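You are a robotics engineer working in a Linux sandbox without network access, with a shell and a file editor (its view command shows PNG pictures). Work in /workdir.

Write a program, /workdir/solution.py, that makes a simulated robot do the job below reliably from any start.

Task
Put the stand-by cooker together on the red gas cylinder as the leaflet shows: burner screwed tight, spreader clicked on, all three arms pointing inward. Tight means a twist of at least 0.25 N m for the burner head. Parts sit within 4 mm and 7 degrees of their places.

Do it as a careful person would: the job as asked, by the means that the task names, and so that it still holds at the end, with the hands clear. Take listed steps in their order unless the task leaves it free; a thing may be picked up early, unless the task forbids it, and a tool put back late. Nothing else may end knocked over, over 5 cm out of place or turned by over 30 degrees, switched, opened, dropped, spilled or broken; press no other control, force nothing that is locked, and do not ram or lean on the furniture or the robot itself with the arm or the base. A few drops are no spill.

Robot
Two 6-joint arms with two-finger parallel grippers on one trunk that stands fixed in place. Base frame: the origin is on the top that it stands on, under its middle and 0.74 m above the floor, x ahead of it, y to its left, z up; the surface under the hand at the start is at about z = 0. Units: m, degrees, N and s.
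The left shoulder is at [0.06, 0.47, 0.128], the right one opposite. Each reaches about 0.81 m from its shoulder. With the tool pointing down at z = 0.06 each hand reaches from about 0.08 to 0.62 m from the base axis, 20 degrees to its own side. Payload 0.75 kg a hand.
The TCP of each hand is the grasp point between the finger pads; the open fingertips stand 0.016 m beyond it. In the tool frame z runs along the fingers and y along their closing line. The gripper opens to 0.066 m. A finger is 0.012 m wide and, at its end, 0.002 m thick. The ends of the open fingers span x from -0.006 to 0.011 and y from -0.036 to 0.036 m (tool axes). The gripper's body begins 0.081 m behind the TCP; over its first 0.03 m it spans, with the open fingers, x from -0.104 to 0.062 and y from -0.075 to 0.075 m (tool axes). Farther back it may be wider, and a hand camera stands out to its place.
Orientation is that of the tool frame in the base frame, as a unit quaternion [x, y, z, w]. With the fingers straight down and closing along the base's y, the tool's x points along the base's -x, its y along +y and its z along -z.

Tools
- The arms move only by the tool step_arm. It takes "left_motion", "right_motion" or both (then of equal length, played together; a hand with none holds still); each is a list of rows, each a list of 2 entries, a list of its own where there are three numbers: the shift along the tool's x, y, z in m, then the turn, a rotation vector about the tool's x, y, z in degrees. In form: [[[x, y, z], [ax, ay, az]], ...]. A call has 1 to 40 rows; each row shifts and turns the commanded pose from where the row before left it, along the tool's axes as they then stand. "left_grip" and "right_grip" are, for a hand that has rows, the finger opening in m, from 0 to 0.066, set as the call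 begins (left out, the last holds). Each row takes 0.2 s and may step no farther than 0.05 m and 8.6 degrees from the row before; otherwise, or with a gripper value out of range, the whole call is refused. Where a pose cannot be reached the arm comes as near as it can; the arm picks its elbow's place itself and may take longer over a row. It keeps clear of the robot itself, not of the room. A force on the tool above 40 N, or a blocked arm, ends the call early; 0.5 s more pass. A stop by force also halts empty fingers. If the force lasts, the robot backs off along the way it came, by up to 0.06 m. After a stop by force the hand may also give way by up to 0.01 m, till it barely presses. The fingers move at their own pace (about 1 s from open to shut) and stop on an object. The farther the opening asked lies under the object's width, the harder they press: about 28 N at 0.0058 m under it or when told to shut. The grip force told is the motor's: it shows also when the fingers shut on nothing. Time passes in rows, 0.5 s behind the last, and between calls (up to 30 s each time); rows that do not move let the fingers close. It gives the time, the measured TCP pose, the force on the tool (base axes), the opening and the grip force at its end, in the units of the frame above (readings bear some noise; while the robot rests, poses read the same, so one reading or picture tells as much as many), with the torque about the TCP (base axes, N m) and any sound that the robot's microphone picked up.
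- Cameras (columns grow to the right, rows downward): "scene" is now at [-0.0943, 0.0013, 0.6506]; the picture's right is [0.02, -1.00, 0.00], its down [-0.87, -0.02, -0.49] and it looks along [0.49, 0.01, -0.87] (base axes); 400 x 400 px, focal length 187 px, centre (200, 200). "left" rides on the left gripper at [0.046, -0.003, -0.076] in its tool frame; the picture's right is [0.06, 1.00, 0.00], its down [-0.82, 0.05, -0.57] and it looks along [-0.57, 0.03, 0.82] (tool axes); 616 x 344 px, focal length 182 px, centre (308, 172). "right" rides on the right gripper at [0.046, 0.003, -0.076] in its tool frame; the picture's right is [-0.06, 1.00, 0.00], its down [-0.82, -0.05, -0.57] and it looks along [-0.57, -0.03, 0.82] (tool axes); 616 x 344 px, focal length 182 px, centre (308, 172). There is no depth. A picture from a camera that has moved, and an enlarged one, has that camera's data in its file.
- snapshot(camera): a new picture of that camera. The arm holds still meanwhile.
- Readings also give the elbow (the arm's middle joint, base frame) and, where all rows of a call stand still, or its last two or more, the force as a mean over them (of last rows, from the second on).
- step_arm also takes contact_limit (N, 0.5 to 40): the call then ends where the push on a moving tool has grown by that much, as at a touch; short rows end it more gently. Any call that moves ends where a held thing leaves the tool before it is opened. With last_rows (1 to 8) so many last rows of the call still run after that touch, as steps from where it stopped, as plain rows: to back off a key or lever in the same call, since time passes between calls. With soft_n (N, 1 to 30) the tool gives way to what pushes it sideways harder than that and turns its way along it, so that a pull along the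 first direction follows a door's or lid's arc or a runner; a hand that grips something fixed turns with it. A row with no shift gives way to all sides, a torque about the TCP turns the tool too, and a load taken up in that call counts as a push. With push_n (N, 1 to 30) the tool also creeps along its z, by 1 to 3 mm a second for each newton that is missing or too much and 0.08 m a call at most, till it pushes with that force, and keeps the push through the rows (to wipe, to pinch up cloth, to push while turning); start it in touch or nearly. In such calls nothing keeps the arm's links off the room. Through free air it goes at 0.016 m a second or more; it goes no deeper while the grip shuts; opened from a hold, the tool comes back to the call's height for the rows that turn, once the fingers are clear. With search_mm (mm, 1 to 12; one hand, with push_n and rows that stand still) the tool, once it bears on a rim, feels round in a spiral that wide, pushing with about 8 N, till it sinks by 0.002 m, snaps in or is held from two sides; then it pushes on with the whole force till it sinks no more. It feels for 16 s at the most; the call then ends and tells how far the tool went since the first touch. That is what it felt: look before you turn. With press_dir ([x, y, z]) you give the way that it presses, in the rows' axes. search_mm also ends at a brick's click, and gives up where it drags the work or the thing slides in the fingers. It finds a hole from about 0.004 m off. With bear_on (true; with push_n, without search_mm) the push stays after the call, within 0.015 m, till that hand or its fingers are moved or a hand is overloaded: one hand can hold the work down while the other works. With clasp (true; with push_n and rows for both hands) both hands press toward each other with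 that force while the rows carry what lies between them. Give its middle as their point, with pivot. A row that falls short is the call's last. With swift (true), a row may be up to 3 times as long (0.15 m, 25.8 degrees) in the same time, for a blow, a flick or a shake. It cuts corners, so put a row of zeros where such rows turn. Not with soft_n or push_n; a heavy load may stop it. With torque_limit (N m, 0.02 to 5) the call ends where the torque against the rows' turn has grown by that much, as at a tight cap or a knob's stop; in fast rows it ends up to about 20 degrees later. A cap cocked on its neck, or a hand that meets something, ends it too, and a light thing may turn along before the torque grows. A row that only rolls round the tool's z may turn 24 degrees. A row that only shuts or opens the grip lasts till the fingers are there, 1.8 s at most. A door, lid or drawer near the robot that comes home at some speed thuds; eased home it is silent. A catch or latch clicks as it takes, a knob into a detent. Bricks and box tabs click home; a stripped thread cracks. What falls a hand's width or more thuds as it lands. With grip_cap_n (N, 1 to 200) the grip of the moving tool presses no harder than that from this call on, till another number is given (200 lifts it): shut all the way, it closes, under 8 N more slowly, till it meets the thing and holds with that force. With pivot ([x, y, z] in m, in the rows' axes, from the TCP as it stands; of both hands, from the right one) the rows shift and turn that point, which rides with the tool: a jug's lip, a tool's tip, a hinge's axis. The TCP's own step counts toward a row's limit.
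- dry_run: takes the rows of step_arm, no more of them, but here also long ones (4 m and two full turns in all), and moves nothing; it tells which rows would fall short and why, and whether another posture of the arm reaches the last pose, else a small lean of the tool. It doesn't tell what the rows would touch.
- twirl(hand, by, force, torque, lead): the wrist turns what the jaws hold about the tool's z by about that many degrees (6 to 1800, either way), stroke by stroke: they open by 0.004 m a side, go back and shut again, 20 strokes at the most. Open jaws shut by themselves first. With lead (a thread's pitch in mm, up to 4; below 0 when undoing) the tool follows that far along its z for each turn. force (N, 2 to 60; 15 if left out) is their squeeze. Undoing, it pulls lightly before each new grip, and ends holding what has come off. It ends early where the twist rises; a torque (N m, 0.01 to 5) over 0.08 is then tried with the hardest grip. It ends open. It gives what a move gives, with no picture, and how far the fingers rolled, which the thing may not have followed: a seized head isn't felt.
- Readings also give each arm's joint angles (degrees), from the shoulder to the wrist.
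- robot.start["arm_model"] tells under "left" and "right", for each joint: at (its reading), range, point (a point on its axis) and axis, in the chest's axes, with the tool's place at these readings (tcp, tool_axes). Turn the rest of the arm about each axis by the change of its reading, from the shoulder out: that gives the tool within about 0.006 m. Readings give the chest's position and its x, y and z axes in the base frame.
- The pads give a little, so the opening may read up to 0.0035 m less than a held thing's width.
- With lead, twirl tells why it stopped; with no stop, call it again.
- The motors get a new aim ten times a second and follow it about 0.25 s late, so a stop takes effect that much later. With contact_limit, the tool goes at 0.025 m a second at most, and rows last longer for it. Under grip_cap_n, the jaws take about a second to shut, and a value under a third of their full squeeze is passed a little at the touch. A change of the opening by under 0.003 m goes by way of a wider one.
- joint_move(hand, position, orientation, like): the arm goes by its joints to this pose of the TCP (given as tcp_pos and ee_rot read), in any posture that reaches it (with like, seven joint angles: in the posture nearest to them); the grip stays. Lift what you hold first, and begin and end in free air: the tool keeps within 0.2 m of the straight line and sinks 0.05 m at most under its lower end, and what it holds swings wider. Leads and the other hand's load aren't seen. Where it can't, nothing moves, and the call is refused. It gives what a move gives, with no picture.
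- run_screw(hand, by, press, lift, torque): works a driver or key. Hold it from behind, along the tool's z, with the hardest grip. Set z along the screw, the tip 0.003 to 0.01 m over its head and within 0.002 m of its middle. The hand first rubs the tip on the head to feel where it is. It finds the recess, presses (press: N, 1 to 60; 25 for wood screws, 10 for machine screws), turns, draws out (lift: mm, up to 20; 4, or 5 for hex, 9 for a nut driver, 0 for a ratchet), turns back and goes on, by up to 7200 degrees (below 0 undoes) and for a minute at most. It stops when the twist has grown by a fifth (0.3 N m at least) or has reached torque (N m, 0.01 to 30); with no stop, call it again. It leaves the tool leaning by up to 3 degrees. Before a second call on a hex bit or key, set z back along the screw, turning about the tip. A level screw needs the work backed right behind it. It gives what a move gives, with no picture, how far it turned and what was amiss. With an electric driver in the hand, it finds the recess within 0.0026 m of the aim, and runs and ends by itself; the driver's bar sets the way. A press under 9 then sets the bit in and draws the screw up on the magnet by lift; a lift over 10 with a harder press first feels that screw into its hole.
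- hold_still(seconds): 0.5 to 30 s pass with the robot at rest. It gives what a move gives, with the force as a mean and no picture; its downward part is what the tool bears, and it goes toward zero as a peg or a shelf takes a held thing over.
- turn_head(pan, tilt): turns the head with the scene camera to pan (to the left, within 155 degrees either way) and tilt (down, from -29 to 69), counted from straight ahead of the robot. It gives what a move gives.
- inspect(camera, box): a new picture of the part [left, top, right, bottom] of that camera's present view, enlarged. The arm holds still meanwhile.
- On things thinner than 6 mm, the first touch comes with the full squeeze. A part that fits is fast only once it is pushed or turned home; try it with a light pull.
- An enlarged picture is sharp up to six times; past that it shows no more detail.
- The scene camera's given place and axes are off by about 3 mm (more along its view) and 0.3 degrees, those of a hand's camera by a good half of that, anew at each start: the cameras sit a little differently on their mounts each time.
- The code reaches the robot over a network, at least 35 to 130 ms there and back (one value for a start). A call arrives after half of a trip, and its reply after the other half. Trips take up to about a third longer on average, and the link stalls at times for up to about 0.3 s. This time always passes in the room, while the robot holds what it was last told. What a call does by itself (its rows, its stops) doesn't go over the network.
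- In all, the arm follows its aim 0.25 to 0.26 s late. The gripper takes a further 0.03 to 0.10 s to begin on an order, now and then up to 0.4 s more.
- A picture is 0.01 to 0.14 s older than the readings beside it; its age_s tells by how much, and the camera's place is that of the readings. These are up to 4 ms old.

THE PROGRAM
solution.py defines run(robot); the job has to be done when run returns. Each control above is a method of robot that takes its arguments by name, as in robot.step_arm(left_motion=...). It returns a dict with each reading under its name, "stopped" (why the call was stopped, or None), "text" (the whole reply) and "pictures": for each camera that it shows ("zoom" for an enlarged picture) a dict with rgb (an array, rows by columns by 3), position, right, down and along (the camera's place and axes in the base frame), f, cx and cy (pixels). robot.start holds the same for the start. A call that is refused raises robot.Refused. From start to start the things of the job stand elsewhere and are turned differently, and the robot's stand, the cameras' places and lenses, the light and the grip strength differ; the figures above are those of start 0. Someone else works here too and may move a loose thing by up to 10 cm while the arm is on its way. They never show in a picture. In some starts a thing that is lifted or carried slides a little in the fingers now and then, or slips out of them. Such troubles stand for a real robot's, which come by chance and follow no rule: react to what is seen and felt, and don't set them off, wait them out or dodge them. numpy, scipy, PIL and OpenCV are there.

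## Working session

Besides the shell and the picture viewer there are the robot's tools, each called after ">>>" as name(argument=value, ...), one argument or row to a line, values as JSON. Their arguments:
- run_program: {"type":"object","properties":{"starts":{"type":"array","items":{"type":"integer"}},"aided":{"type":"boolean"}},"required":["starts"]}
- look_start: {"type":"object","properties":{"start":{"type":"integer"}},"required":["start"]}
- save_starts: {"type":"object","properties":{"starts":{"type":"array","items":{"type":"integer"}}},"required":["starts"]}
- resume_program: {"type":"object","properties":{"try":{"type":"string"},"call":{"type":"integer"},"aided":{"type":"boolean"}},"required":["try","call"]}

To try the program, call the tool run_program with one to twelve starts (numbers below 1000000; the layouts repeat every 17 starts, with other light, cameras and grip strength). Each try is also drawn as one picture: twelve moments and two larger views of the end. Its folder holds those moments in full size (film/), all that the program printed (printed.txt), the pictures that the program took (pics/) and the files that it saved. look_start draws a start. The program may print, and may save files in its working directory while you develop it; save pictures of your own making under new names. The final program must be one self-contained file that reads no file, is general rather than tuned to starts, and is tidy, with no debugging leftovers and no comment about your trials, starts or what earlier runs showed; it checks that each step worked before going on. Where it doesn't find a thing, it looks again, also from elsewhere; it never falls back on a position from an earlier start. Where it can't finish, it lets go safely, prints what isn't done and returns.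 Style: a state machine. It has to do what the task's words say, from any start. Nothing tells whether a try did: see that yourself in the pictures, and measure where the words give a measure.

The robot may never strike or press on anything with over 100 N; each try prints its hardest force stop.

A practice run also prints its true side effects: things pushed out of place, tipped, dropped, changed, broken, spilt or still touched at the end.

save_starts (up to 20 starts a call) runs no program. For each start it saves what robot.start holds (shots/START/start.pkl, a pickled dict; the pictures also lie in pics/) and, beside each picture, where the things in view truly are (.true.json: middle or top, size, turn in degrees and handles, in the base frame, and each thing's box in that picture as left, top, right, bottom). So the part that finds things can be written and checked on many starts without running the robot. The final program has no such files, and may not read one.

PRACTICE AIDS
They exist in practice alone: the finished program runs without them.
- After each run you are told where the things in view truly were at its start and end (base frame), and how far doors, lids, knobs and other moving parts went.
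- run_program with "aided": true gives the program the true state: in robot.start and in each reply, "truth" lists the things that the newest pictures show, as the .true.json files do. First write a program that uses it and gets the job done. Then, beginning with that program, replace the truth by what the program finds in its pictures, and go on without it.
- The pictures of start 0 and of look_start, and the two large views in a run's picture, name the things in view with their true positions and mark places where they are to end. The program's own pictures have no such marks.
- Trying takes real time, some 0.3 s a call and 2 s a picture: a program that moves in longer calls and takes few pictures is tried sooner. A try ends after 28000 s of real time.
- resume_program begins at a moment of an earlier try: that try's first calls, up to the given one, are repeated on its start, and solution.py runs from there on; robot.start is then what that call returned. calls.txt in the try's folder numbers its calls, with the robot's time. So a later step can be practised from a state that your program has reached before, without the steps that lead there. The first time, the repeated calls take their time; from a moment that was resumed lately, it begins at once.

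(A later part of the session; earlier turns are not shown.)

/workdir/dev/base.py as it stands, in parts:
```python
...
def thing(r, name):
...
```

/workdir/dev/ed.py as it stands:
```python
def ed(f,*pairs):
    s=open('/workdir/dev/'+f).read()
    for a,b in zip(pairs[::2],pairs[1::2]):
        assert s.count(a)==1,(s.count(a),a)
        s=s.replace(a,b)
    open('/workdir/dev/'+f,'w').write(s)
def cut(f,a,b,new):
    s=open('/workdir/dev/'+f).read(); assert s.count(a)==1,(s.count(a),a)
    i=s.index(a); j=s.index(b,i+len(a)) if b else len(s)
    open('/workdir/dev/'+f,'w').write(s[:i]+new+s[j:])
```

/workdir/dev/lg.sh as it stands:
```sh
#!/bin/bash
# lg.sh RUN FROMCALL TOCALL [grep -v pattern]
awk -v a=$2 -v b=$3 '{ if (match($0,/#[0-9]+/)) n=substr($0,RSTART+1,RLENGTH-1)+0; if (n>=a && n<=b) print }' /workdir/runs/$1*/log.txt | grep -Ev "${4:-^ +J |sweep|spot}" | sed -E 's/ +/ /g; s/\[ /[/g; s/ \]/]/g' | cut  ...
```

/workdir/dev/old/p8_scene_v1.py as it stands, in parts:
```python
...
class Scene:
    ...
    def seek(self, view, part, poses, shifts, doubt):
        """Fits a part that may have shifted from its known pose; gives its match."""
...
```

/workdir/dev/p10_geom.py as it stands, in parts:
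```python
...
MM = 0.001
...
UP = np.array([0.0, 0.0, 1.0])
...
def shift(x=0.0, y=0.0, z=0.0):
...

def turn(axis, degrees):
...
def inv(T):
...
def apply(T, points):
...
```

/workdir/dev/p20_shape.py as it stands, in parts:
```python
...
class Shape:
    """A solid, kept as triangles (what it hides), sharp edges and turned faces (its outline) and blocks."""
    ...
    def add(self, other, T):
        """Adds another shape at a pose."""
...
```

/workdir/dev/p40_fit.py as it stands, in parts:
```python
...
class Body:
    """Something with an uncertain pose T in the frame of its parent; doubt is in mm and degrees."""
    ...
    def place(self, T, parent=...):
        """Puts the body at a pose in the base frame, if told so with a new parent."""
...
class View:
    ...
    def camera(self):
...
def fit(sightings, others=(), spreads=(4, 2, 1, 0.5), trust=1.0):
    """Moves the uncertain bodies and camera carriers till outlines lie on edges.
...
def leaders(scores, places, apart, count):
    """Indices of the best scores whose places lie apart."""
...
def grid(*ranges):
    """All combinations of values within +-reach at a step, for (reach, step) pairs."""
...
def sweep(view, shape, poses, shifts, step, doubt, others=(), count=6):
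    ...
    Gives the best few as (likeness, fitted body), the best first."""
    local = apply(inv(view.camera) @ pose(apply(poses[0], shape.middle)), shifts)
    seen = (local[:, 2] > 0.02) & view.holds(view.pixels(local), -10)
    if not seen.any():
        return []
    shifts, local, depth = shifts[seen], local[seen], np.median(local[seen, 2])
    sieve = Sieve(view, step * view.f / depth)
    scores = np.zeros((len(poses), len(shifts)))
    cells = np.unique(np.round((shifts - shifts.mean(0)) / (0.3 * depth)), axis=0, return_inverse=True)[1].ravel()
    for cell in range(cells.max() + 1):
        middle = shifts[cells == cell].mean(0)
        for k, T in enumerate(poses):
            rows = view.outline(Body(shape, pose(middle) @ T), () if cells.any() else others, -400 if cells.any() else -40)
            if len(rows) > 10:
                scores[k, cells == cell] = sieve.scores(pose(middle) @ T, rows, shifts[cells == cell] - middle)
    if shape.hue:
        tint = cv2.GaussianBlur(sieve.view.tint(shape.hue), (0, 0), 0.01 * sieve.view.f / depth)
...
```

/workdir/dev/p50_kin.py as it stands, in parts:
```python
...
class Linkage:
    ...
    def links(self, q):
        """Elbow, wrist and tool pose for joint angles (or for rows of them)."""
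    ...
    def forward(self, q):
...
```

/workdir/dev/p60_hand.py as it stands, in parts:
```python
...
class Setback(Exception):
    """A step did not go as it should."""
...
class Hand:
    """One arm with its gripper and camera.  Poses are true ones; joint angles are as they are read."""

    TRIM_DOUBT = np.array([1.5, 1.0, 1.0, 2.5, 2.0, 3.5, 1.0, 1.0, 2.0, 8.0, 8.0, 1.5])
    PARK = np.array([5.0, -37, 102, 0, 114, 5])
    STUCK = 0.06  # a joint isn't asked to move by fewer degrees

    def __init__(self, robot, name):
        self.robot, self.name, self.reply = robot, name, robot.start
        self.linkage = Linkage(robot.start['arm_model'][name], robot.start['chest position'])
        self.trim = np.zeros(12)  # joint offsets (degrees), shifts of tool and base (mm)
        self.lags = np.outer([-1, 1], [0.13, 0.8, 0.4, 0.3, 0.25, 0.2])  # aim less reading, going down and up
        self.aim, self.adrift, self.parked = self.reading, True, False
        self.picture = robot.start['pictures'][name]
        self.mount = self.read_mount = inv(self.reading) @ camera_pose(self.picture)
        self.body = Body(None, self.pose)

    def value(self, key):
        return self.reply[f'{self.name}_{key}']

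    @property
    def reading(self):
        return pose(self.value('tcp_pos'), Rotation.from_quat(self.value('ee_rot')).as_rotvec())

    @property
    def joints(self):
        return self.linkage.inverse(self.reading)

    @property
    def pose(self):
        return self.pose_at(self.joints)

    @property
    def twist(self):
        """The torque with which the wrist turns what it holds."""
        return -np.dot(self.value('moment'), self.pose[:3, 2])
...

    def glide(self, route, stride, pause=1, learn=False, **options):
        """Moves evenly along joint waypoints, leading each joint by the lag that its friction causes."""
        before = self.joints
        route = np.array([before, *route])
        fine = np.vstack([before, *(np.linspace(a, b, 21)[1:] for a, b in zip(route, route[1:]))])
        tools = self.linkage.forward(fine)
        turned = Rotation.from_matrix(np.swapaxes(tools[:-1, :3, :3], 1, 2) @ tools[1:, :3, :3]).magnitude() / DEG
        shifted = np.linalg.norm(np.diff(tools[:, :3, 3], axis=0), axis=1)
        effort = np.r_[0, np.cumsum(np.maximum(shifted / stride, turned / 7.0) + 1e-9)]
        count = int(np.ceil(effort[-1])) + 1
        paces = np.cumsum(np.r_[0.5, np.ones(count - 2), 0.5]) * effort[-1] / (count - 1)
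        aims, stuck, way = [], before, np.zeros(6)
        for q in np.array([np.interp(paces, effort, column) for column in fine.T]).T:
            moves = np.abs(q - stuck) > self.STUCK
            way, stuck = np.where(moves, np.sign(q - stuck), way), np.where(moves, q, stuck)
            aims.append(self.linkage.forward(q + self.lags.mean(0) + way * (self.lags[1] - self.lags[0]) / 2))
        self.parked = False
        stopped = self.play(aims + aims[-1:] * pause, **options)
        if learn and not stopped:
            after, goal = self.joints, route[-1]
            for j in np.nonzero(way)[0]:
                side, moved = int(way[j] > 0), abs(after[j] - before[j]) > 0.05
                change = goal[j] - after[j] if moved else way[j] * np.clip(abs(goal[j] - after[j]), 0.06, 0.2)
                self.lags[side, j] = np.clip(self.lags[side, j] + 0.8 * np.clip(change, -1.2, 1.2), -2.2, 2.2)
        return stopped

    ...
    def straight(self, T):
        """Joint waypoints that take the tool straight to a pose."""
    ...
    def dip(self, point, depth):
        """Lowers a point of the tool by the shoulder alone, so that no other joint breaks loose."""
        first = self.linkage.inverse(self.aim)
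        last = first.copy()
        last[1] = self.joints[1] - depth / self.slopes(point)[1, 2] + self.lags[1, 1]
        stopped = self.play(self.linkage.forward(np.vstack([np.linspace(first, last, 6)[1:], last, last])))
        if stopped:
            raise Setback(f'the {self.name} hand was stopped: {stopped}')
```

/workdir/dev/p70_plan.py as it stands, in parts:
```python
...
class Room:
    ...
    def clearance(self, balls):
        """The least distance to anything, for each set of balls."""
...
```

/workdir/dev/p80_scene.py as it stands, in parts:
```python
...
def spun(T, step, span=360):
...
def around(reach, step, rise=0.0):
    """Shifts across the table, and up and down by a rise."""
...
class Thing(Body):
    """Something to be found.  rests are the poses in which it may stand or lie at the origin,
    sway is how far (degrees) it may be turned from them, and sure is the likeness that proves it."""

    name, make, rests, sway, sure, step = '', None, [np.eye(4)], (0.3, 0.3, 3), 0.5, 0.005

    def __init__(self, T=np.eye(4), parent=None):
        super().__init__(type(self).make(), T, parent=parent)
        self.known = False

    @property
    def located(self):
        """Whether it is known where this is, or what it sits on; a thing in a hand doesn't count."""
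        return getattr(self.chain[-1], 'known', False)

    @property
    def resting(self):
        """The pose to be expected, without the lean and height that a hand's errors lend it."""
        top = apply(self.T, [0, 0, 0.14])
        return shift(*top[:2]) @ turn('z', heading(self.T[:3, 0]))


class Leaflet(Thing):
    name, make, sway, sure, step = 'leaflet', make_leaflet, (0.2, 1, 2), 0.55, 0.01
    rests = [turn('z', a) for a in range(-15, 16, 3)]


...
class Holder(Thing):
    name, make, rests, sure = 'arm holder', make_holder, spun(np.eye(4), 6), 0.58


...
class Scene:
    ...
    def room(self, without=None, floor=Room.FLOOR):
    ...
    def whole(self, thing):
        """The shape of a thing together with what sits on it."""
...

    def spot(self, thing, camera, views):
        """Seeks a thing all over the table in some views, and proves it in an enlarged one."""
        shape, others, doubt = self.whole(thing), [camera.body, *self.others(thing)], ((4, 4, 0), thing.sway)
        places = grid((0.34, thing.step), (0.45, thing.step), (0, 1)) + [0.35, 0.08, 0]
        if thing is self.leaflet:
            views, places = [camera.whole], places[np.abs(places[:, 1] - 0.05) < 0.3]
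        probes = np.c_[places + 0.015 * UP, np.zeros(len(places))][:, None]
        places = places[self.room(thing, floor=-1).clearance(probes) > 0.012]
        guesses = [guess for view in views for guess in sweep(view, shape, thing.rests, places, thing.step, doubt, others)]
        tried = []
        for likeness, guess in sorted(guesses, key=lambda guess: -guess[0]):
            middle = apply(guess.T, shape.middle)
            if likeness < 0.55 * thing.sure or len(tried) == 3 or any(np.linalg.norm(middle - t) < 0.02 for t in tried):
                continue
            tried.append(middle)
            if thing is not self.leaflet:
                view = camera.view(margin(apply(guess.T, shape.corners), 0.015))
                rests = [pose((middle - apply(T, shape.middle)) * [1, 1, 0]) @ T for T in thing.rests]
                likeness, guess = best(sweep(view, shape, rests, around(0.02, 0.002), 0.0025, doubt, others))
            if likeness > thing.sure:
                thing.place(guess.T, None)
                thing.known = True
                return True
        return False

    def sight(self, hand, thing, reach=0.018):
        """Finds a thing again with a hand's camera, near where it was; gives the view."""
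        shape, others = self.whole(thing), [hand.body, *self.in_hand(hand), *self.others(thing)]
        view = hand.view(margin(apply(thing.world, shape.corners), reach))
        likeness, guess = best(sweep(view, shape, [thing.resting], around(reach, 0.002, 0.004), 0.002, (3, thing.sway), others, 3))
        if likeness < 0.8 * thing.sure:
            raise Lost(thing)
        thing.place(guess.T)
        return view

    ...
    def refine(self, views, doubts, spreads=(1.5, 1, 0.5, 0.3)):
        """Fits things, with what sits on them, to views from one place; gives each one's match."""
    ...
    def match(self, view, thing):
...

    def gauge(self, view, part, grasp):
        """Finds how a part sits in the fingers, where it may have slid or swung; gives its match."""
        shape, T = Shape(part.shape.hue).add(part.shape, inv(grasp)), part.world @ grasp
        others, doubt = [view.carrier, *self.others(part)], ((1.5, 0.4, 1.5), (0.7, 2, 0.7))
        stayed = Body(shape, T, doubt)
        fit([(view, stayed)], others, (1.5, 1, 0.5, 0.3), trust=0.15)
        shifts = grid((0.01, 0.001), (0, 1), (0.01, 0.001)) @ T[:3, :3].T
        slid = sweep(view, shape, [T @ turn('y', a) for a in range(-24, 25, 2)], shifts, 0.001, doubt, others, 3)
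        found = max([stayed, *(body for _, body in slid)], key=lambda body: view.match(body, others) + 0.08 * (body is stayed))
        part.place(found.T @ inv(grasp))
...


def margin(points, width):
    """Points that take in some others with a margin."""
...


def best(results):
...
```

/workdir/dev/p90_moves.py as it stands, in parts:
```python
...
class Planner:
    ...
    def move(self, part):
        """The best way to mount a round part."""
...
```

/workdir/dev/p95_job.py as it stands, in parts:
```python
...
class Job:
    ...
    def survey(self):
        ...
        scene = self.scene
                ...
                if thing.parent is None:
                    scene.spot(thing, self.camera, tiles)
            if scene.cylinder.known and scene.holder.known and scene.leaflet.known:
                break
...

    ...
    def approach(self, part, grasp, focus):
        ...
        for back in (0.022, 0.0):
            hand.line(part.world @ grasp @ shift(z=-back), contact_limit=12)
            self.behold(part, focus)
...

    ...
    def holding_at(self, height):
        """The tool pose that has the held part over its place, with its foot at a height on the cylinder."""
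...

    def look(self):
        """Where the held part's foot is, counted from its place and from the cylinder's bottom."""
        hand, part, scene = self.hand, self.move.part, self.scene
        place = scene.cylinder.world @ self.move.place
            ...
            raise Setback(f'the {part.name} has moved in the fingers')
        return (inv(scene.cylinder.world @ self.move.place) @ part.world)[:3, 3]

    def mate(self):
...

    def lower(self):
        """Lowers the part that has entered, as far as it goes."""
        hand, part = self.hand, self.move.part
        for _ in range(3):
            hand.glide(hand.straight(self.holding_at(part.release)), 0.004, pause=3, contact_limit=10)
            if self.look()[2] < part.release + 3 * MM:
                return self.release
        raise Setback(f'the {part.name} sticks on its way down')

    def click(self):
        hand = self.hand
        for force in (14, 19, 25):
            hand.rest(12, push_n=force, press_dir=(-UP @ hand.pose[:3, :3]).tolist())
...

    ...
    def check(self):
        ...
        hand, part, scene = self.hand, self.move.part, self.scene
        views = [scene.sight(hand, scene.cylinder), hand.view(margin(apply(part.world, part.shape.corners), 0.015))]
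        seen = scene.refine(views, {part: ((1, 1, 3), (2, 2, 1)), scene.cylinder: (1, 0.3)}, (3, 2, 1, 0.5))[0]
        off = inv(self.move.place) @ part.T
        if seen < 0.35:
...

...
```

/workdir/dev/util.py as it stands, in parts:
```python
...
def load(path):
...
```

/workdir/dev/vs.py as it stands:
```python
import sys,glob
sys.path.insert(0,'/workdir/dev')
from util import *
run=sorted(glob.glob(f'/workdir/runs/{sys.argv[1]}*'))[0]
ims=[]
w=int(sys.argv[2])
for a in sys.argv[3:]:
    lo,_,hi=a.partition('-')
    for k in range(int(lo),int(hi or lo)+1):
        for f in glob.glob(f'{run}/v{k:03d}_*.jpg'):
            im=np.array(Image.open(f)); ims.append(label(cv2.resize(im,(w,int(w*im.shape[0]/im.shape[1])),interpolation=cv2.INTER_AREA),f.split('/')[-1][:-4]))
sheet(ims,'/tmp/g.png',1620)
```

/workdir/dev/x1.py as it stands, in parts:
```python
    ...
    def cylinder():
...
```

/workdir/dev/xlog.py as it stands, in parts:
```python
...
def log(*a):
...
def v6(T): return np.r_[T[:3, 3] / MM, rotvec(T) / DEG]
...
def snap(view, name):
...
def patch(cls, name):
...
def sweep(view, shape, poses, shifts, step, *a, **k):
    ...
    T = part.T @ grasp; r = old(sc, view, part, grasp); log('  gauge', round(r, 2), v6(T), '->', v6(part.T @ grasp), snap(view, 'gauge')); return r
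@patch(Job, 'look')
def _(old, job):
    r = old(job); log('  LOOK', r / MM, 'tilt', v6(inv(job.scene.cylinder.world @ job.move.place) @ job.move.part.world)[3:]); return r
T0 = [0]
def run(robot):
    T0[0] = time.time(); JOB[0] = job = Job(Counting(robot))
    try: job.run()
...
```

```bash
cd /workdir; grep -E "^ +J " runs/023_start15/log.txt | sed -E 's/ +/ /g' | head -75 | awk '{printf "%s %s%s q %d %d %d %d | went %s %s %s %s %s | lag %s %s %s %s %s | err %s %s %s %s %s\n",$2,$3,$4,$7,$8,$9,$10, $13,$14,$15,$16,$17, $20,$21,$22,$23,$24, $27,$28,$29,$30,$31}' | sed -E 's/([ -])0\./\1./g'
```

```text
r 00 q -37 102 0 113 | went -56.07 -61.02 53.41 -.08 4.87 | lag .08 -.18 -.47 .02 .27 | err -.21 -.62 .87 -.32 -.02
l 00 q -37 102 0 114 | went -45.74 -47.99 34.54 .05 11.31 | lag .23 -.73 .38 -.19 -.09 | err -.36 -.07 .02 .19 .34
r 00 q 17 77 44 74 | went 43.55 54.04 -25.35 44.52 -39.67 | lag .01 -.45 -.76 .42 -.01 | err .12 1.25 .36 -.12 -.24
r 00 q 9 77 13 66 | went 16.74 -8.94 -.21 -30.87 -7.54 | lag -.01 -1.56 -.55 .00 -.22 | err .05 1.25 -.14 -.04 .17
r 00 q -6 106 5 34 | went 5.72 -16.06 28.97 -8.18 -31.93 | lag .02 -1.07 -.61 -.25 -.05 | err -.03 -.19 .32 .25 -.14
r 00 q 12 73 -19 71 | went 13.11 18.56 -34.07 -24.60 37.21 | lag -.00 .09 -1.39 -.22 .43 | err .02 -.25 .81 .02 -.16
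r 00 q -38 102 0 114 | went -79.08 -49.04 28.44 19.35 42.33 | lag .28 .00 -.58 .07 .30 | err -.24 -1.11 .03 .33 .10
l 00 q 19 54 0 106 | went 61.86 55.28 -47.56 -.19 -7.01 | lag -.14 -.35 -.80 .14 .09 | err .27 1.15 .40 -.44 -.34
l 00 q 16 59 0 106 | went -.50 -4.08 4.00 .44 -1.12 | lag .05 -1.58 .06 -.18 -.24 | err .11 .84 .32 .48 .26
l 00 q -33 129 19 41 | went -10.31 -48.32 69.79 19.73 -64.50 | lag -.34 -.62 .04 .86 -.51 | err .41 -.79 .08 -.94 .32
l 00 q 9 69 -14 97 | went 22.97 42.41 -59.22 -34.14 55.74 | lag .17 -.44 -.44 -.36 -.08 | err -.25 .32 -.29 .40 .05
l 00 q -15 135 -1 59 | went 12.84 -25.11 66.06 12.71 -37.69 | lag .45 -.59 -.04 .21 -.16 | err -.33 -.18 .10 .46 -.28
l 00 q -15 135 0 60 | went -.23 .15 -.22 .02 .34 | lag .30 .18 -.91 .01 .28 | err -.55 -.56 .42 .29 -.35
l 00 q -11 137 -1 54 | went .18 1.06 .63 -.04 -1.57 | lag .35 -.49 .70 -.11 -.58 | err .03 .28 -.72 -.16 .36
l 00 q -9 140 -1 48 | went .16 .73 .75 -.12 -1.57 | lag .50 -.04 .11 -.35 -.12 | err -.14 -.40 .44 .20 -.38
l 01 q -16 134 -2 62 | went .00 -1.63 -1.81 -.02 3.44 | lag .23 -.86 -.75 -.27 .32 | err .09 .23 -.08 -.04 -.11
l 01 q 15 69 -3 96 | went -18.39 31.37 -65.02 -.91 34.02 | lag -.05 -.56 -.57 -.02 .05 | err .24 .44 -.19 -.26 .25
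l 01 q 15 69 -3 96 | went -12.07 -.23 -.28 .25 .16 | lag .04 -.96 -.83 .18 .18 | err -.05 .14 .21 -.12 -.08
l 01 q 15 73 -3 92 | went .03 -.19 1.04 -.01 -1.05 | lag .33 -1.71 .21 -.04 -.24 | err .14 .78 -.01 .08 .04
l 01 q 15 73 -2 93 | went -.09 .00 .00 -.03 .14 | lag .01 -1.06 -.22 -.10 -.06 | err .02 .05 -.07 .15 .22
l 01 q 15 73 -2 93 | went -.09 .00 -.00 -.03 -.11 | lag -.07 -1.02 -.24 .02 -.38 | err .09 .00 -.04 .03 .15
l 01 q 15 73 -2 92 | went -.09 .00 -.00 -.03 -.09 | lag -.13 -.83 -.43 .06 -.23 | err .08 -.18 .14 -.01 -.13
l 01 q 15 73 -2 93 | went -.06 .00 -.00 -.02 -.02 | lag .07 -1.04 -.20 .03 -.21 | err .05 .03 -.08 .02 .07
l 01 q 15 73 -2 93 | went -.05 .00 .00 -.02 .01 | lag .07 -1.02 -.26 .03 -.15 | err .05 .00 -.02 .02 .01
l 01 q 15 73 -2 93 | went -.05 .00 .00 -.02 .03 | lag .08 -.99 -.31 .03 -.09 | err .04 -.02 .03 .02 -.04
l 11 q 15 74 -3 91 | went .07 -.38 1.16 -.14 -1.29 | lag .00 .00 .00 .00 .00 | err -.21 1.30 -3.17 .39 3.85
l 11 q 15 75 -3 90 | went .04 -.32 .79 -.08 -.97 | lag .00 .00 .00 .00 .00 | err -.05 .80 -2.48 .08 3.01
l 01 q 14 77 -3 88 | went .01 -.22 .65 -.00 -.77 | lag .24 -1.43 1.04 -.16 -.74 | err -.12 -.12 -.83 .21 .49
l 01 q 14 66 -2 97 | went .00 .30 -2.59 -.00 2.30 | lag .13 .02 .14 -.19 -.25 | err -.01 -.49 -.92 .24 .23
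l 01 q -37 102 0 113 | went -56.76 -51.63 34.93 2.97 16.80 | lag -.22 -.58 -.18 .36 .46 | err .10 -.97 .39 -.20 -.48
l 01 q 9 76 -2 93 | went 66.53 47.52 -25.48 -2.31 -20.18 | lag -.06 -.40 -.21 -.10 -.56 | err .41 -.08 -.57 .03 .31
l 01 q 9 78 -2 94 | went 1.45 -1.18 2.04 -.05 .83 | lag .05 -1.50 -.27 .10 .15 | err -.03 .73 .16 .01 .21
l 01 q 8 81 -2 90 | went .05 -.19 .80 -.06 -.88 | lag .22 -1.74 .08 -.33 -.31 | err -.17 .38 -.31 .23 -.18
l 01 q 8 81 -2 91 | went -.05 .45 .02 .09 .72 | lag -.04 -.25 -.36 .17 .30 | err .03 -.16 .21 .15 -.11
l 01 q 8 81 -2 91 | went -.09 .00 -.00 -.04 -.15 | lag -.30 -1.02 -.13 .01 -.26 | err .10 .05 -.03 -.03 -.09
l 01 q 8 81 -2 91 | went -.07 .00 .00 -.02 .13 | lag -.07 -.86 -.35 -.03 .14 | err -.20 -.11 .20 .01 .14
l 01 q 8 81 -2 91 | went .16 .00 -.00 .05 -.34 | lag .33 -1.09 -.05 -.01 -.36 | err -.14 .12 -.11 -.01 .08
l 01 q 8 81 -2 91 | went .11 .00 .00 .04 .09 | lag .35 -.93 -.38 -.02 .34 | err -.05 -.04 .23 -.00 -.17
l 01 q 8 82 -2 91 | went .05 -.20 -.01 -.02 -.09 | lag .04 -1.62 -.34 .02 -.27 | err .07 -.04 .18 -.04 -.07
l 01 q 8 82 -2 90 | went -.07 .00 -.00 -.03 -.20 | lag -.18 -1.01 -.26 .05 .00 | err .07 .05 .10 -.07 -.28
l 01 q 8 82 -2 91 | went -.02 .00 .00 -.00 .20 | lag .06 -1.05 -.10 -.06 .06 | err .03 .09 -.06 .04 .24
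l 01 q 8 82 -2 91 | went -.01 -.23 -.01 -.05 -.23 | lag .03 -1.79 -.24 .06 -.20 | err .06 .16 .08 -.09 .15
l 01 q 8 82 -2 90 | went .00 -.20 -.01 -.05 -.21 | lag .11 -1.61 -.30 -.08 .13 | err -.02 -.15 .15 .05 -.30
l 01 q 8 82 -2 90 | went -.01 .00 .00 -.00 .12 | lag .09 -.97 -.24 .08 .29 | err .00 .01 .09 -.11 -.18
l 01 q 8 82 -2 90 | went .05 .00 .00 .02 .10 | lag .12 -.97 -.19 -.01 .41 | err -.03 .01 .04 -.02 -.16
l 01 q 8 82 -2 90 | went .05 .00 .00 .02 .11 | lag .15 -.93 -.20 -.04 .03 | err -.06 -.03 .04 .01 .34
l 01 q 8 82 -2 90 | went .05 .00 -.00 .01 -.39 | lag .11 -.98 -.32 -.06 .11 | err -.03 .02 .16 .03 -.04
l 01 q 8 82 -2 90 | went .01 .00 -.00 .00 -.12 | lag .09 -.92 -.36 -.02 .15 | err -.01 -.04 .21 -.00 -.04
l 01 q 8 83 -2 90 | went .04 -.26 -.01 -.05 -.22 | lag .01 -1.74 -.25 -.01 .05 | err .07 .10 .09 -.02 .09
l 01 q 8 83 -2 89 | went -.04 .00 -.00 -.02 -.17 | lag .10 -.99 -.56 -.01 .39 | err -.02 -.01 .40 -.02 -.33
l 01 q 7 83 -2 89 | went .06 -.40 -.01 -.07 -.14 | lag .34 -1.74 -.20 -.25 .05 | err .00 .02 .04 -.00 .27
l 01 q 7 83 -2 89 | went -.03 .00 -.00 -.02 -.34 | lag .08 -.95 -.63 .03 .40 | err .00 -.05 .48 -.05 -.30
l 01 q 7 83 -2 89 | went .05 -.30 -.01 -.05 -.24 | lag .10 -1.73 -.19 -.00 .03 | err -.02 -.01 .03 -.02 .31
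l 01 q 7 84 -2 88 | went .03 .00 -.00 .00 -.34 | lag .10 -.95 -.40 -.10 .08 | err -.01 -.05 .24 .07 .02
l 01 q 7 84 -2 88 | went -.02 .00 -.00 -.01 -.28 | lag .11 -.97 -.22 -.11 -.03 | err -.02 -.04 .07 .09 .11
l 01 q 7 84 -2 88 | went -.02 .00 -.00 -.01 -.18 | lag .06 -1.01 -.18 -.04 -.17 | err .02 .00 .02 .01 .17
l 01 q 7 84 -2 88 | went -.02 .00 -.00 -.01 -.18 | lag .06 -1.00 -.14 -.04 -.34 | err .02 -.00 -.02 .01 .20
l 01 q 8 86 -3 85 | went .03 .04 .54 -.07 -.52 | lag .19 -.17 -.32 -.12 .28 | err .15 -.11 .33 -.13 -.58
l 00 q 8 77 -3 94 | went .02 .20 -2.65 -.00 2.46 | lag .39 -.33 -1.17 -.06 .52 | err -.06 .04 .84 .04 -.42
l 00 q 18 89 -2 72 | went -4.09 9.62 6.39 3.65 -23.30 | lag -.06 -.61 .43 .12 -.55 | err -.11 .29 -.42 .09 .25
l 00 q 18 90 -2 71 | went -.07 -.11 .09 .09 -.12 | lag .02 -1.81 .18 .11 -.33 | err -.10 .08 .16 .02 -.17
l 00 q 20 93 -2 66 | went .03 .47 .63 -.00 -1.12 | lag .37 -.33 -.19 -.04 .07 | err .01 -.22 .40 -.03 -.43
l 00 q 22 94 -2 63 | went .01 .52 .38 -.01 -.88 | lag .26 -.53 .23 -.13 -.20 | err -.08 .16 -.34 .07 .18
l 01 q 18 88 -2 73 | went .00 -.87 -1.69 -.00 2.55 | lag .14 -1.72 -.79 .01 .08 | err .05 -.08 -.22 -.07 .35
l 01 q 16 64 -2 98 | went 5.33 4.60 -2.68 -.29 6.99 | lag .71 -.39 -1.33 -.08 .75 | err -.34 -.11 .50 -.17 -.59
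l 01 q 17 61 -2 101 | went .23 1.38 -2.86 .47 2.63 | lag .44 -.49 -.97 .26 .31 | err .20 .08 -.26 -.15 .32
l 01 q 17 66 -2 97 | went -.04 -.22 1.21 .01 -1.09 | lag -.03 -2.17 .48 .04 -.60 | err .03 .44 -.31 .02 .44
l 01 q 17 66 -2 98 | went -.01 .50 .01 -.01 .20 | lag .22 -.65 -.05 .05 -.15 | err .01 .17 -.26 .01 .52
l 01 q 17 66 -2 98 | went -.01 .00 -.00 -.00 -.27 | lag .12 -1.34 -.22 .12 -.38 | err .11 -.00 -.08 -.06 -.13
l 01 q 17 66 -2 98 | went -.06 .00 .00 -.02 .19 | lag -.03 -1.32 -.30 .04 .12 | err .00 -.02 -.00 .02 -.17
l 01 q 17 66 -2 98 | went -.01 .00 .00 -.00 .17 | lag .22 -1.34 -.35 .12 .20 | err .01 -.00 .05 -.06 -.11
l 01 q 17 66 -2 98 | went .02 .00 .00 .01 .07 | lag .24 -1.34 -.29 .07 .23 | err -.01 -.01 -.01 -.01 -.05
l 11 q 18 67 -2 97 | went -.03 -.62 1.23 .06 -1.25 | lag .00 .00 .00 .00 .00 | err .08 2.05 -3.56 -.19 3.83
l 00 q 20 52 -2 108 | went -.00 .98 -3.99 .00 3.00 | lag .00 -.08 .12 .18 -.31 | err .22 -.53 -1.14 -.12 .54
l 00 q 30 22 -2 125 | went -.00 8.65 -29.84 .01 10.91 | lag -.01 -3.99 -.63 .49 -2.40 | err .24 -6.40 21.14 -.08 -8.20
```

```bash
cd /workdir; dev/lg.sh 023 120 163 "^ +J |spot"; ls runs/023_start15/*.jpg | sed -n 26,40p | xargs -n1 basename | tr '\n' ' '; python3 dev/vs.py 023 400 28-39
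```

```text
== lower #120 t=309 real=451
 #121 l step8 {'contact_limit': 10} t=312 p=[181.8 98.3 196.] F=[0. 0.2 3.7] tw=0.02 w=2.9 
 refine ['wind shi 0.71 [0.1 -0.1 0.2 -0.1 -0.1 -0.]', 'cylinder 0.77 [0.3 -0.1 -0.4 -0.1 0. 0.1]'] v029
 LOOK [-0.2 -1.5 160.] tilt [-0.2 -0.4 -0.4]
== release #123 t=312 real=455
 #124 l step1 {'left_grip': 0.018} t=313 p=[182.1 98.4 195.7] F=[0.3 -0.2 1.9] tw=0.02 w=17.8 
 #125 l step9 t=316 p=[181.6 98.8 241.] F=[-1.1 6.5 -4.3] tw=0.04 w=17.8 
== check #125 t=316 real=458
 sweep 1x1083 1.5s [(0.69, [229.0, 74.0, 0.0]), (0.65, [229.0, 72.0, 2.0]), (0.51, [228.0, 75.0, -1.0])]
 sight cylinder [229.2 74.3 0.5 0.1 0.2 -0.7] moved [-0.7 -0.9 -0.1] v030
 refine ['wind shi 0.61 [-0.4 -1.4 2.4 -2.8 1.7 -0.]', 'cylinder 0.80 [0. 0.1 -0.4 -0.2 0. 0.]'] v031
== choose #127 t=316 real=461
== pick #127 t=316 real=462 left burner head grasp[-0. 0. 52. 0. 180. 0.] place[0. 0. 0. -0. -0. -150.]
 #128 l step40 {'left_grip': 0.066} t=327 p=[378.2 177. 104.7] F=[0.4 -1.5 2.6] tw=0.02 w=65.7 
 #129 l step2 {'left_grip': 0.066} t=328 p=[378.1 177.3 103.9] F=[0.7 -1.8 2.9] tw=-0.01 w=65.7 
 sweep 1x1083 0.4s [(0.61, [378.0, 177.0, 3.0]), (0.6, [378.0, 177.0, 3.0]), (0.13, [387.0, 185.0, 8.0])]
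 sight burner head [378.2 177.4 3.3 -0.3 0.3 0.] moved [1.8 -0.9 1.3] v032
 #131 l step5 t=330 p=[378.9 178.6 103.8] F=[5.3 -6. 0.3] tw=0.01 w=65.7 
 #132 l step8 {'contact_limit': 12} t=333 p=[378.1 178.1 77.] F=[1. 0.2 2.9] tw=-0.03 w=65.7 
 refine ['burner h 0.57 [0.4 -0.2 -1.3 -0. -0.2 -0.]'] v033
 match burner head 0.57
 #134 l step7 {'contact_limit': 12} t=336 p=[379.8 177. 54.4] F=[-0.1 -1. 2.4] tw=-0.01 w=65.7 
 refine ['burner h 0.60 [0.3 0.2 1. -0.1 -0.1 0.]'] v034
 match burner head 0.6
 #136 l step1 {'left_grip': 0} t=337 p=[379.9 177. 53.9] F=[-1.6 0.4 4.9] tw=-0.00 w=51.3 
 #137 l step11 t=340 p=[379.7 177. 115.6] F=[-0.9 0.4 -5.] tw=-0.01 w=51.3 
 sweep 25x441 1.0s [(0.71, [379.0, 177.0, 117.0]), (0.58, [380.0, 177.0, 114.0]), (0.57, [380.0, 177.0, 114.0])]
 gauge 0.61 [-1.2 0. -1.1 -0. 0. -0.] -> [-1.1 0.2 -1.8 0.2 -0.1 -0.] v035
== carry #138 t=340 real=483
 #139 l step13 t=345 p=[233.9 75.1 251.5] F=[-2.7 7. -5.8] tw=0.00 w=51.2 
 sweep 1x1083 1.9s [(0.62, [227.0, 76.0, 2.0]), (0.6, [232.0, 75.0, 2.0]), (0.48, [228.0, 73.0, -2.0])]
 sight cylinder [227.4 76.5 2.5 0.8 0.6 -0.4] moved [-1.8 2.1 2.4] v036
 #141 l step5 t=348 p=[230.2 72.6 256.3] F=[-4. 9.6 -6.] tw=0.02 w=51.2 
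 sweep 25x441 1.0s [(0.49, [229.0, 73.0, 255.0]), (0.49, [230.0, 72.0, 257.0]), (0.44, [231.0, 72.0, 254.0])]
 gauge 0.6 [-1.1 0.2 -1.8 0.2 -0.1 -0.] -> [-1. 0.2 -2. 0.3 -0.3 -0.] v037
== mate #142 t=348 real=497 left burner head grasp[-0. 0. 52. 0. 180. 0.] place[0. 0. 0. 0. 0. 150.]
 #143 l step8 t=352 p=[230.9 72.7 236.3] F=[4.8 -11.5 2.] tw=-0.05 w=51.2 
 refine ['burner h 0.74 [-0. -0.1 -0.2 -0. 0. 0.]', 'cylinder 0.51 [-0.1 0. -0.7 -0.1 -0. 0.]'] v038
 LOOK [0.1 0.1 184.3] tilt [-0.4 -0.5 0.3]
 #146 l step4 t=354 p=[230.7 73.3 232.5] F=[-2.4 5.1 -3.1] tw=-0.01 w=51.2 
 #147 l step4 t=355 p=[230.8 71.6 232.9] F=[0.8 -2.6 -1.5] tw=-0.01 w=51.2 
 #148 l step4 t=356 p=[231.2 71.9 233.1] F=[-0.3 1.1 -3.2] tw=0.01 w=51.2 
 #149 l step4 t=358 p=[231.3 72.3 232.8] F=[1.8 -3.5 -0.4] tw=-0.00 w=51.2 
 #150 l step4 t=359 p=[231.2 72.3 232.9] F=[1.1 -2.8 -1.2] tw=0.02 w=51.2 
 refine ['burner h 0.72 [0. -0. -0.1 -0.1 0. 0.]', 'cylinder 0.53 [0. -0.2 -0.1 -0. 0. -0.]'] v039
 LOOK [0.1 -0.2 181.] tilt [-1.1 -1. 0.5]
 #153 l step7 t=362 p=[231.6 71.4 226.] F=[-0.3 2.6 -0.3] tw=-0.03 w=51.2 
 refine ['burner h 0.70 [0. -0. -0.1 -0.1 0. 0.]', 'cylinder 0.47 [-0. -0.2 0.2 -0. 0. -0.]'] v040
 LOOK [0.1 -0.2 173.8] tilt [-1.7 -1.9 0.5]
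== lower #155 t=362 real=515
 #156 l step6 {'contact_limit': 10} t=364 p=[231.2 72.4 222.3] F=[-1.7 7. -4.6] tw=-0.01 w=51.2 stopped in row 2 (left hand): the force on the tool changed by as much as 
 refine ['burner h 0.70 [-0. -0. 0.1 -0. 0. 0.]', 'cylinder 0.42 [0.3 -0.1 0.4 -0. 0. -0.]'] v041
 LOOK [1. -0.6 169.7] tilt [-1.6 -1.7 0.6]
== release #158 t=364 real=518
 #159 l step1 {'left_grip': 0.066} t=366 p=[231.6 72.7 222.2] F=[-2.1 1.9 -0.4] tw=-0.03 w=65.9 
 #160 l step9 t=368 p=[231. 70.9 281.9] F=[-2.3 6.9 -5.] tw=0.03 w=65.9 
== check #160 t=368 real=520
 sweep 1x1083 2.9s [(0.66, [229.0, 75.0, 2.0]), (0.51, [229.0, 75.0, 2.0]), (0.48, [226.0, 74.0, -2.0])]
 sight cylinder [228.5 75.3 1.8 0.2 0.2 -0.5] moved [0.9 -0.7 -0.5] v042
 refine ['burner h 0.35 [-0.5 -0.1 13. -0.6 -0.7 -0.]', 'cylinder 0.75 [0.1 0. -0.2 -0.1 0. -0.]'] v043
!! check Setback('the burner head is not in its place')
== recover #162 t=368 real=526
 #163 l step1 {'left_grip': 0.066} t=371 p=[231.1 70.7 282.1] F=[-2.5 6.1 -4.4] tw=0.02 w=65.9 
v026_refine.jpg v027_refine.jpg v028_refine.jpg v029_refine.jpg v030_sight_cylinder.jpg v031_refine.jpg v032_sight_burnerhead.jpg v033_refine.jpg v034_refine.jpg v035_gauge.jpg v036_sight_cylinder.jpg v037_gauge.jpg v038_refine.jpg v039_refine.jpg v040_refine.jpg 
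```

View /tmp/g.png

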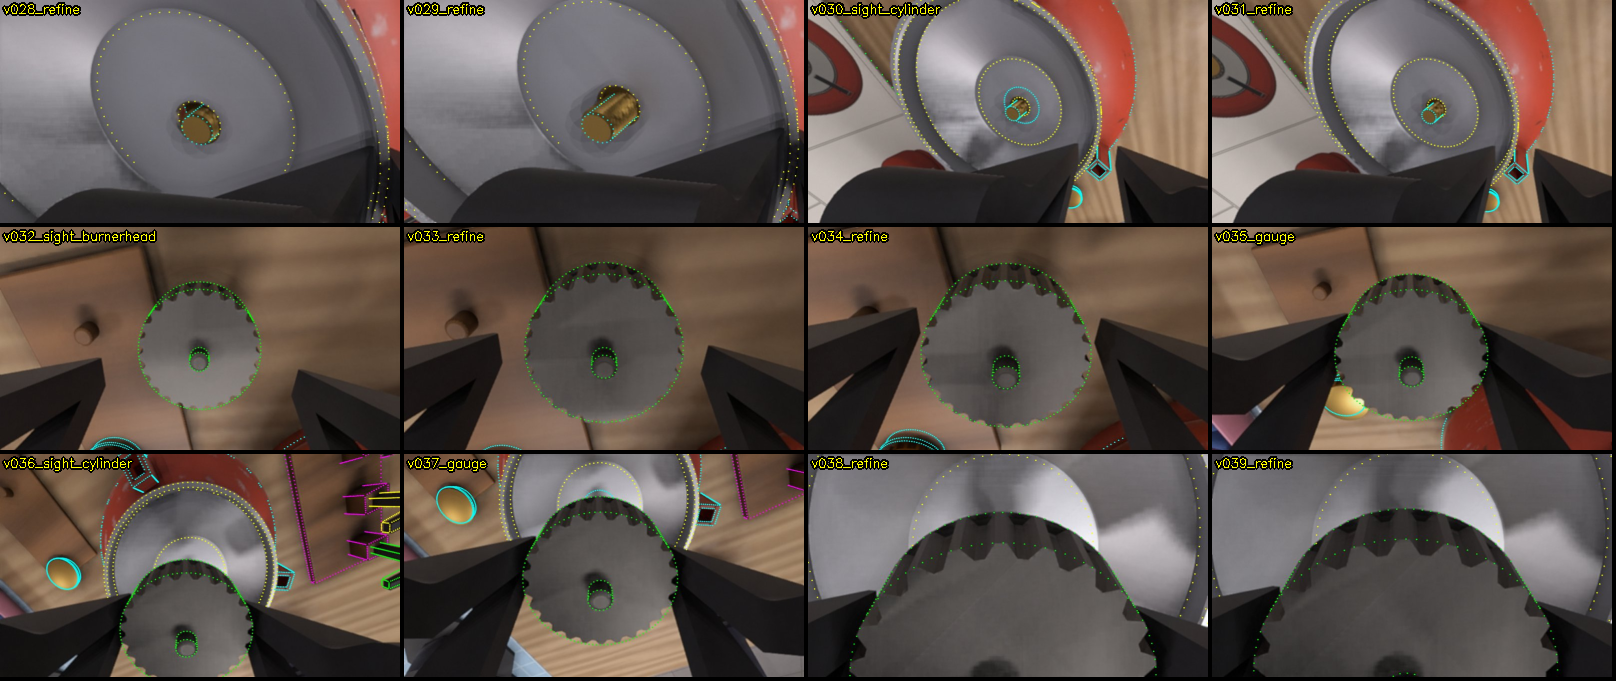

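```bash
cd /workdir; python3 dev/vs.py 023 530 41-43
```

```text
(no output)
```

View /tmp/g.png

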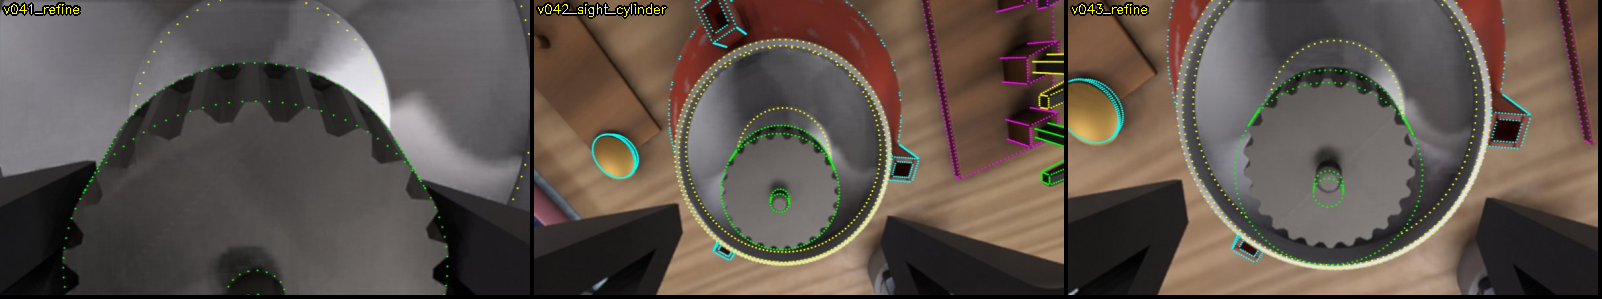

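```bash
cd /workdir/dev; python3 - <<'EOF'
from ed import *
ed('p60_hand.py',
"    STUCK = 0.06  # a joint isn't asked to move by fewer degrees\n",
"    STUCK = 0.06  # a joint isn't asked to move by fewer degrees\n"
"    LAGS = np.array([[-0.1, -1.7, -0.75, -0.25, -0.3, -0.2], [0.2, -0.4, 0.3, 0.25, 0.3, 0.2]])  # aim less reading, going down and up\n"
"    LAG_DOUBT = np.array([0.3, 1.0, 0.7, 0.5, 0.5, 0.4])\n",
"        self.lags = np.outer([-1, 1], [0.13, 0.8, 0.4, 0.3, 0.25, 0.2])  # aim less reading, going down and up\n","        self.lags = self.LAGS.copy()\n",
"""            aims.append(self.linkage.forward(q + self.lags.mean(0) + way * (self.lags[1] - self.lags[0]) / 2))
""","""            aims.append(self.linkage.forward(q + self.load(q) * (self.lags.mean(0) + way * (self.lags[1] - self.lags[0]) / 2)))
""",
"""way[j] * np.clip(abs(goal[j] - after[j]), 0.06, 0.2)
                self.lags[side, j] = np.clip(self.lags[side, j] + 0.8 * np.clip(change, -1.2, 1.2), -2.2, 2.2)
""","""way[j] * np.clip(abs(goal[j] - after[j]), 0.12, 0.4)
                self.lags[side, j] += 0.5 * change
            self.lags = np.clip(self.lags, self.LAGS - self.LAG_DOUBT, self.LAGS + self.LAG_DOUBT)
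""",
"    def glide(self,",'''    def load(self, q):
        """By how much each joint's lag is to be scaled: the shoulder's grows with the reach."""
        reach = np.linalg.norm((self.linkage.links(q)[1] - self.linkage.shoulder)[:2])
        return np.array([1, max(reach / 0.4, 0.3), 1, 1, 1, 1])

    def glide(self,''',
"[1, 2] + self.lags[1, 1]","[1, 2] + self.lags[1, 1] * self.load(first)[1]")
cut('p80_scene.py',"    def spot(self","    def sight(self",'''    def spot(self, thing, camera, views):
        """Seeks a thing where it last was, then all over the table in some views; tells whether it is found."""
        shape, others, doubt = self.whole(thing), [camera.body, *self.others(thing)], ((4, 4, 0), thing.sway)
        places = grid((0.34, thing.step), (0.45, thing.step), (0, 1)) + [0.35, 0.08, 0]
        probes = np.c_[places + 0.015 * UP, np.zeros(len(places))][:, None]
        places = places[self.room(thing, floor=-1).clearance(probes) > 0.012]

        def guesses():
            if thing.known:
                yield thing.world
            for view in views:
                results = sweep(view, shape, thing.rests, places, thing.step, doubt, others)
                middles = np.array([apply(guess.T, shape.middle) for _, guess in results])
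                for k in leaders([likeness - 0.55 * thing.sure for likeness, _ in results] or [0], middles, 0.02, 2):
                    yield results[k][1].T

        for T in guesses():
            view, step = camera.view(margin(apply(T, shape.corners), 0.015)), thing.step / 2
            rests = [pose((apply(T, shape.middle) - apply(R, shape.middle)) * [1, 1, 0]) @ R for R in thing.rests]
            likeness, guess = best(sweep(view, shape, rests, around(0.02, step), step, doubt, others))
            if likeness > thing.sure:
                thing.place(guess.T, None)
                thing.known = True
                return True
        return False

''')
cut('p80_scene.py',"    def gauge(self","def margin(",'''    def seek(self, view, part, frame, poses, shifts, doubt):
        """Finds a part that may have shifted; a frame on it is tried at some poses and shifts.  Gives its match."""
        shape, others = Shape(part.shape.hue).add(part.shape, inv(frame)), [view.carrier, *self.others(part)]
        stayed = Body(shape, part.world @ frame, doubt)
        fit([(view, stayed)], others, (1, 0.7, 0.5, 0.3), trust=0.15)
        moved = [body for _, body in sweep(view, shape, poses, shifts @ stayed.T[:3, :3].T, 0.001, doubt, others, 3)]
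        found = max([stayed, *moved], key=lambda body: view.match(body, others) + 0.08 * (body is stayed))
        part.place(found.T @ inv(frame))
        return view.match(found, others)

    def gauge(self, view, part, grasp):
        """Finds how a part sits in the fingers, where it may have slid or swung."""
        poses = [part.world @ grasp @ turn('y', a) for a in range(-24, 25, 2)]
        return self.seek(view, part, grasp, poses, grid((0.01, 0.001), (0, 1), (0.01, 0.001)), ((1.5, 0.4, 1.5), (0.7, 2, 0.7)))

    def fathom(self, view, part, place):
        """Finds how deep a part sits in its place on the cylinder."""
        depth = (part.entry - part.seat) / 2
        shifts = grid((0.002, 0.001), (0.002, 0.001), (depth + 0.002, 0.001))
        return self.seek(view, part, np.eye(4), [self.cylinder.world @ place @ shift(z=part.seat + depth)], shifts, (1, 1))


''')
ed('p80_scene.py',"sway, sure, step = 'leaflet', make_leaflet, (0.2, 1, 2), 0.55, 0.01","sway, sure, step = 'leaflet', make_leaflet, (0.2, 1, 2), 0.5, 0.01",
"'arm holder', make_holder, spun(np.eye(4), 6), 0.58","'arm holder', make_holder, spun(np.eye(4), 8), 0.58",
"    name, make, rests, sway, sure, step = '', None,","    name, make, rests, sway, sure, step = '', None,")
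ed('p95_job.py',
"""                    scene.spot(thing, self.camera, tiles)
""","""                    scene.spot(thing, self.camera, [self.camera.whole] if thing is scene.leaflet else tiles[::-1 if thing is scene.holder else 1])
""",
"contact_limit=12","contact_limit=18")
cut('p95_job.py',"    def lower(self","    def click(self",'''    def lower(self):
        """Lowers the part that has entered, a little at a time."""
        hand, part, stalls = self.hand, self.move.part, 0
        while stalls < 3:
            before = self.foot[2]
            if before < part.release + 2 * MM:
                return self.release
            hand.glide(hand.straight(self.holding_at(max(before - 0.009, part.release - MM))), 0.003, pause=3)
            stalls += self.foot[2] - self.look()[2] < -1 or before - self.foot[2] < 2 * MM
        raise Setback(f'the {part.name} sticks on its way down')

''')
ed('p95_job.py',"            stalls += self.foot[2] - self.look()[2] < -1 or before - self.foot[2] < 2 * MM","            stalls += before - self.look()[2] < 2 * MM",
"    def look(self):\n        \"\"\"Where the held part's foot is, counted from its place and from the cylinder's bottom.\"\"\"\n",
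'''    @property
    def foot(self):
        """Where the held part's foot is, counted from its place and from the cylinder's bottom."""
        return (inv(self.scene.cylinder.world @ self.move.place) @ self.move.part.world)[:3, 3]

    def look(self):
        """Measures the held part against the cylinder; gives its foot."""
''',
"        return (inv(scene.cylinder.world @ self.move.place) @ part.world)[:3, 3]\n","        return self.foot\n",
"""        views = [scene.sight(hand, scene.cylinder), hand.view(margin(apply(part.world, part.shape.corners), 0.015))]
        seen = scene.refine(views, {part: ((1, 1, 3), (2, 2, 1)), scene.cylinder: (1, 0.3)}, (3, 2, 1, 0.5))[0]
""","""        scene.sight(hand, scene.cylinder)
        seen = scene.fathom(hand.view(margin(apply(part.world, part.shape.corners), 0.015)), part, self.move.place)
""")
ed('xlog.py',"@patch(Job, 'look')","""@patch(Scene, 'fathom')
def _(old, sc, view, part, place):
    r = old(sc, view, part, place); log('  fathom', round(r, 2), v6(inv(sc.cylinder.world @ place) @ part.world), snap(view, 'fathom')); return r
@patch(Job, 'look')""",
"T0 = [0]\n","T0 = [0]\nJob.PATIENCE = 2\n")
ed('p40_fit.py',"(0.3 * depth)","(0.4 * depth)")
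EOF
./build.sh dev/xlog.py
```

```text
(no output)
```

>>> run_program(
  starts=[15],
  aided=true,
)

```text
start 15: the program ran to its end; ended at 435 s after 228 calls; force stops 0; side effects: none; picture: runs/024_start15/film.png
truly, at the start (base frame, m): small gas cylinder middle [0.227, 0.068, 0.089], turned -91.0 degrees; wind shield middle [0.102, 0.261, 0.017], turned -86.0 degrees; pot support arm middle [0.122, -0.119, 0.073], turned -89.0 degrees; pot support arm middle [0.177, -0.118, 0.073], turned -89.0 degrees; pot support arm middle [0.232, -0.117, 0.073], turned -89.0 degrees; burner head middle [0.375, 0.171, 0.032], turned 52.0 degrees; flame spreader middle [0.277, 0.246, 0.014], turned 105.0 degrees; burner board middle [0.344, 0.231, 0.011], turned -87.0 degrees; arm holder middle [0.177, -0.122, 0.026], turned -89.0 degrees; stand-by cooker leaflet middle [0.537, 0.095, 0.133], turned -90.0 degrees; fresh quail egg middle [0.2, -0.255, 0.023], turned 139.0 degrees; fresh quail egg middle [0.15, -0.255, 0.023], turned 127.0 degrees; fresh quail egg middle [0.2, -0.305, 0.023], turned -177.0 degrees; upper egg tier middle [0.345, -0.295, 0.01], turned -90.0 degrees; fresh quail egg middle [0.15, -0.305, 0.023], turned 49.0 degrees; pulp egg holder middle [0.175, -0.305, 0.007], turned -90.0 degrees
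truly, at the end (base frame, m): small gas cylinder middle [0.226, 0.069, 0.089], turned -91.0 degrees; wind shield middle [0.227, 0.069, 0.175], turned 99.0 degrees; pot support arm middle [0.122, -0.119, 0.073], turned -89.0 degrees; pot support arm middle [0.177, -0.118, 0.073], turned -89.0 degrees; pot support arm middle [0.232, -0.117, 0.073], turned -89.0 degrees; burner head middle [0.226, 0.069, 0.192], turned -159.0 degrees; flame spreader middle [0.277, 0.246, 0.014], turned 105.0 degrees; fresh quail egg middle [0.2, -0.355, 0.023], turned -147.0 degrees; egg rack base middle [0.24, -0.51, 0.016], turned -90.0 degrees; fresh quail egg middle [0.15, -0.355, 0.023], turned 5.0 degrees; napkin middle [0.321, 0.456, 0.017], its own corners [[0.394, 0.546, 0.005], [0.231, 0.554, 0.005], [0.228, 0.359, 0.005], [0.42, 0.359, 0.031]], 43% lying open; fresh quail egg middle [0.2, -0.305, 0.023], turned -177.0 degrees; fresh quail egg middle [0.15, -0.305, 0.023], turned 49.0 degrees; washing tray middle [0.323, 0.555, 0.02], turned -90.0 degrees; pulp egg holder middle [0.175, -0.305, 0.007], turned -90.0 degrees; fresh quail egg middle [0.2, -0.255, 0.023], turned 139.0 degrees
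check: the wind shield does not sit right
carry: the burner head cannot be brought to its place
choose: no hand can take the flame spreader to its place
choose: no hand can take the flame spreader to its place
choose: no hand can take the flame spreader to its place
Not done: flame spreader clicked on, arm 1 in its socket, arm 2 in its socket, arm 3 in its socket
```

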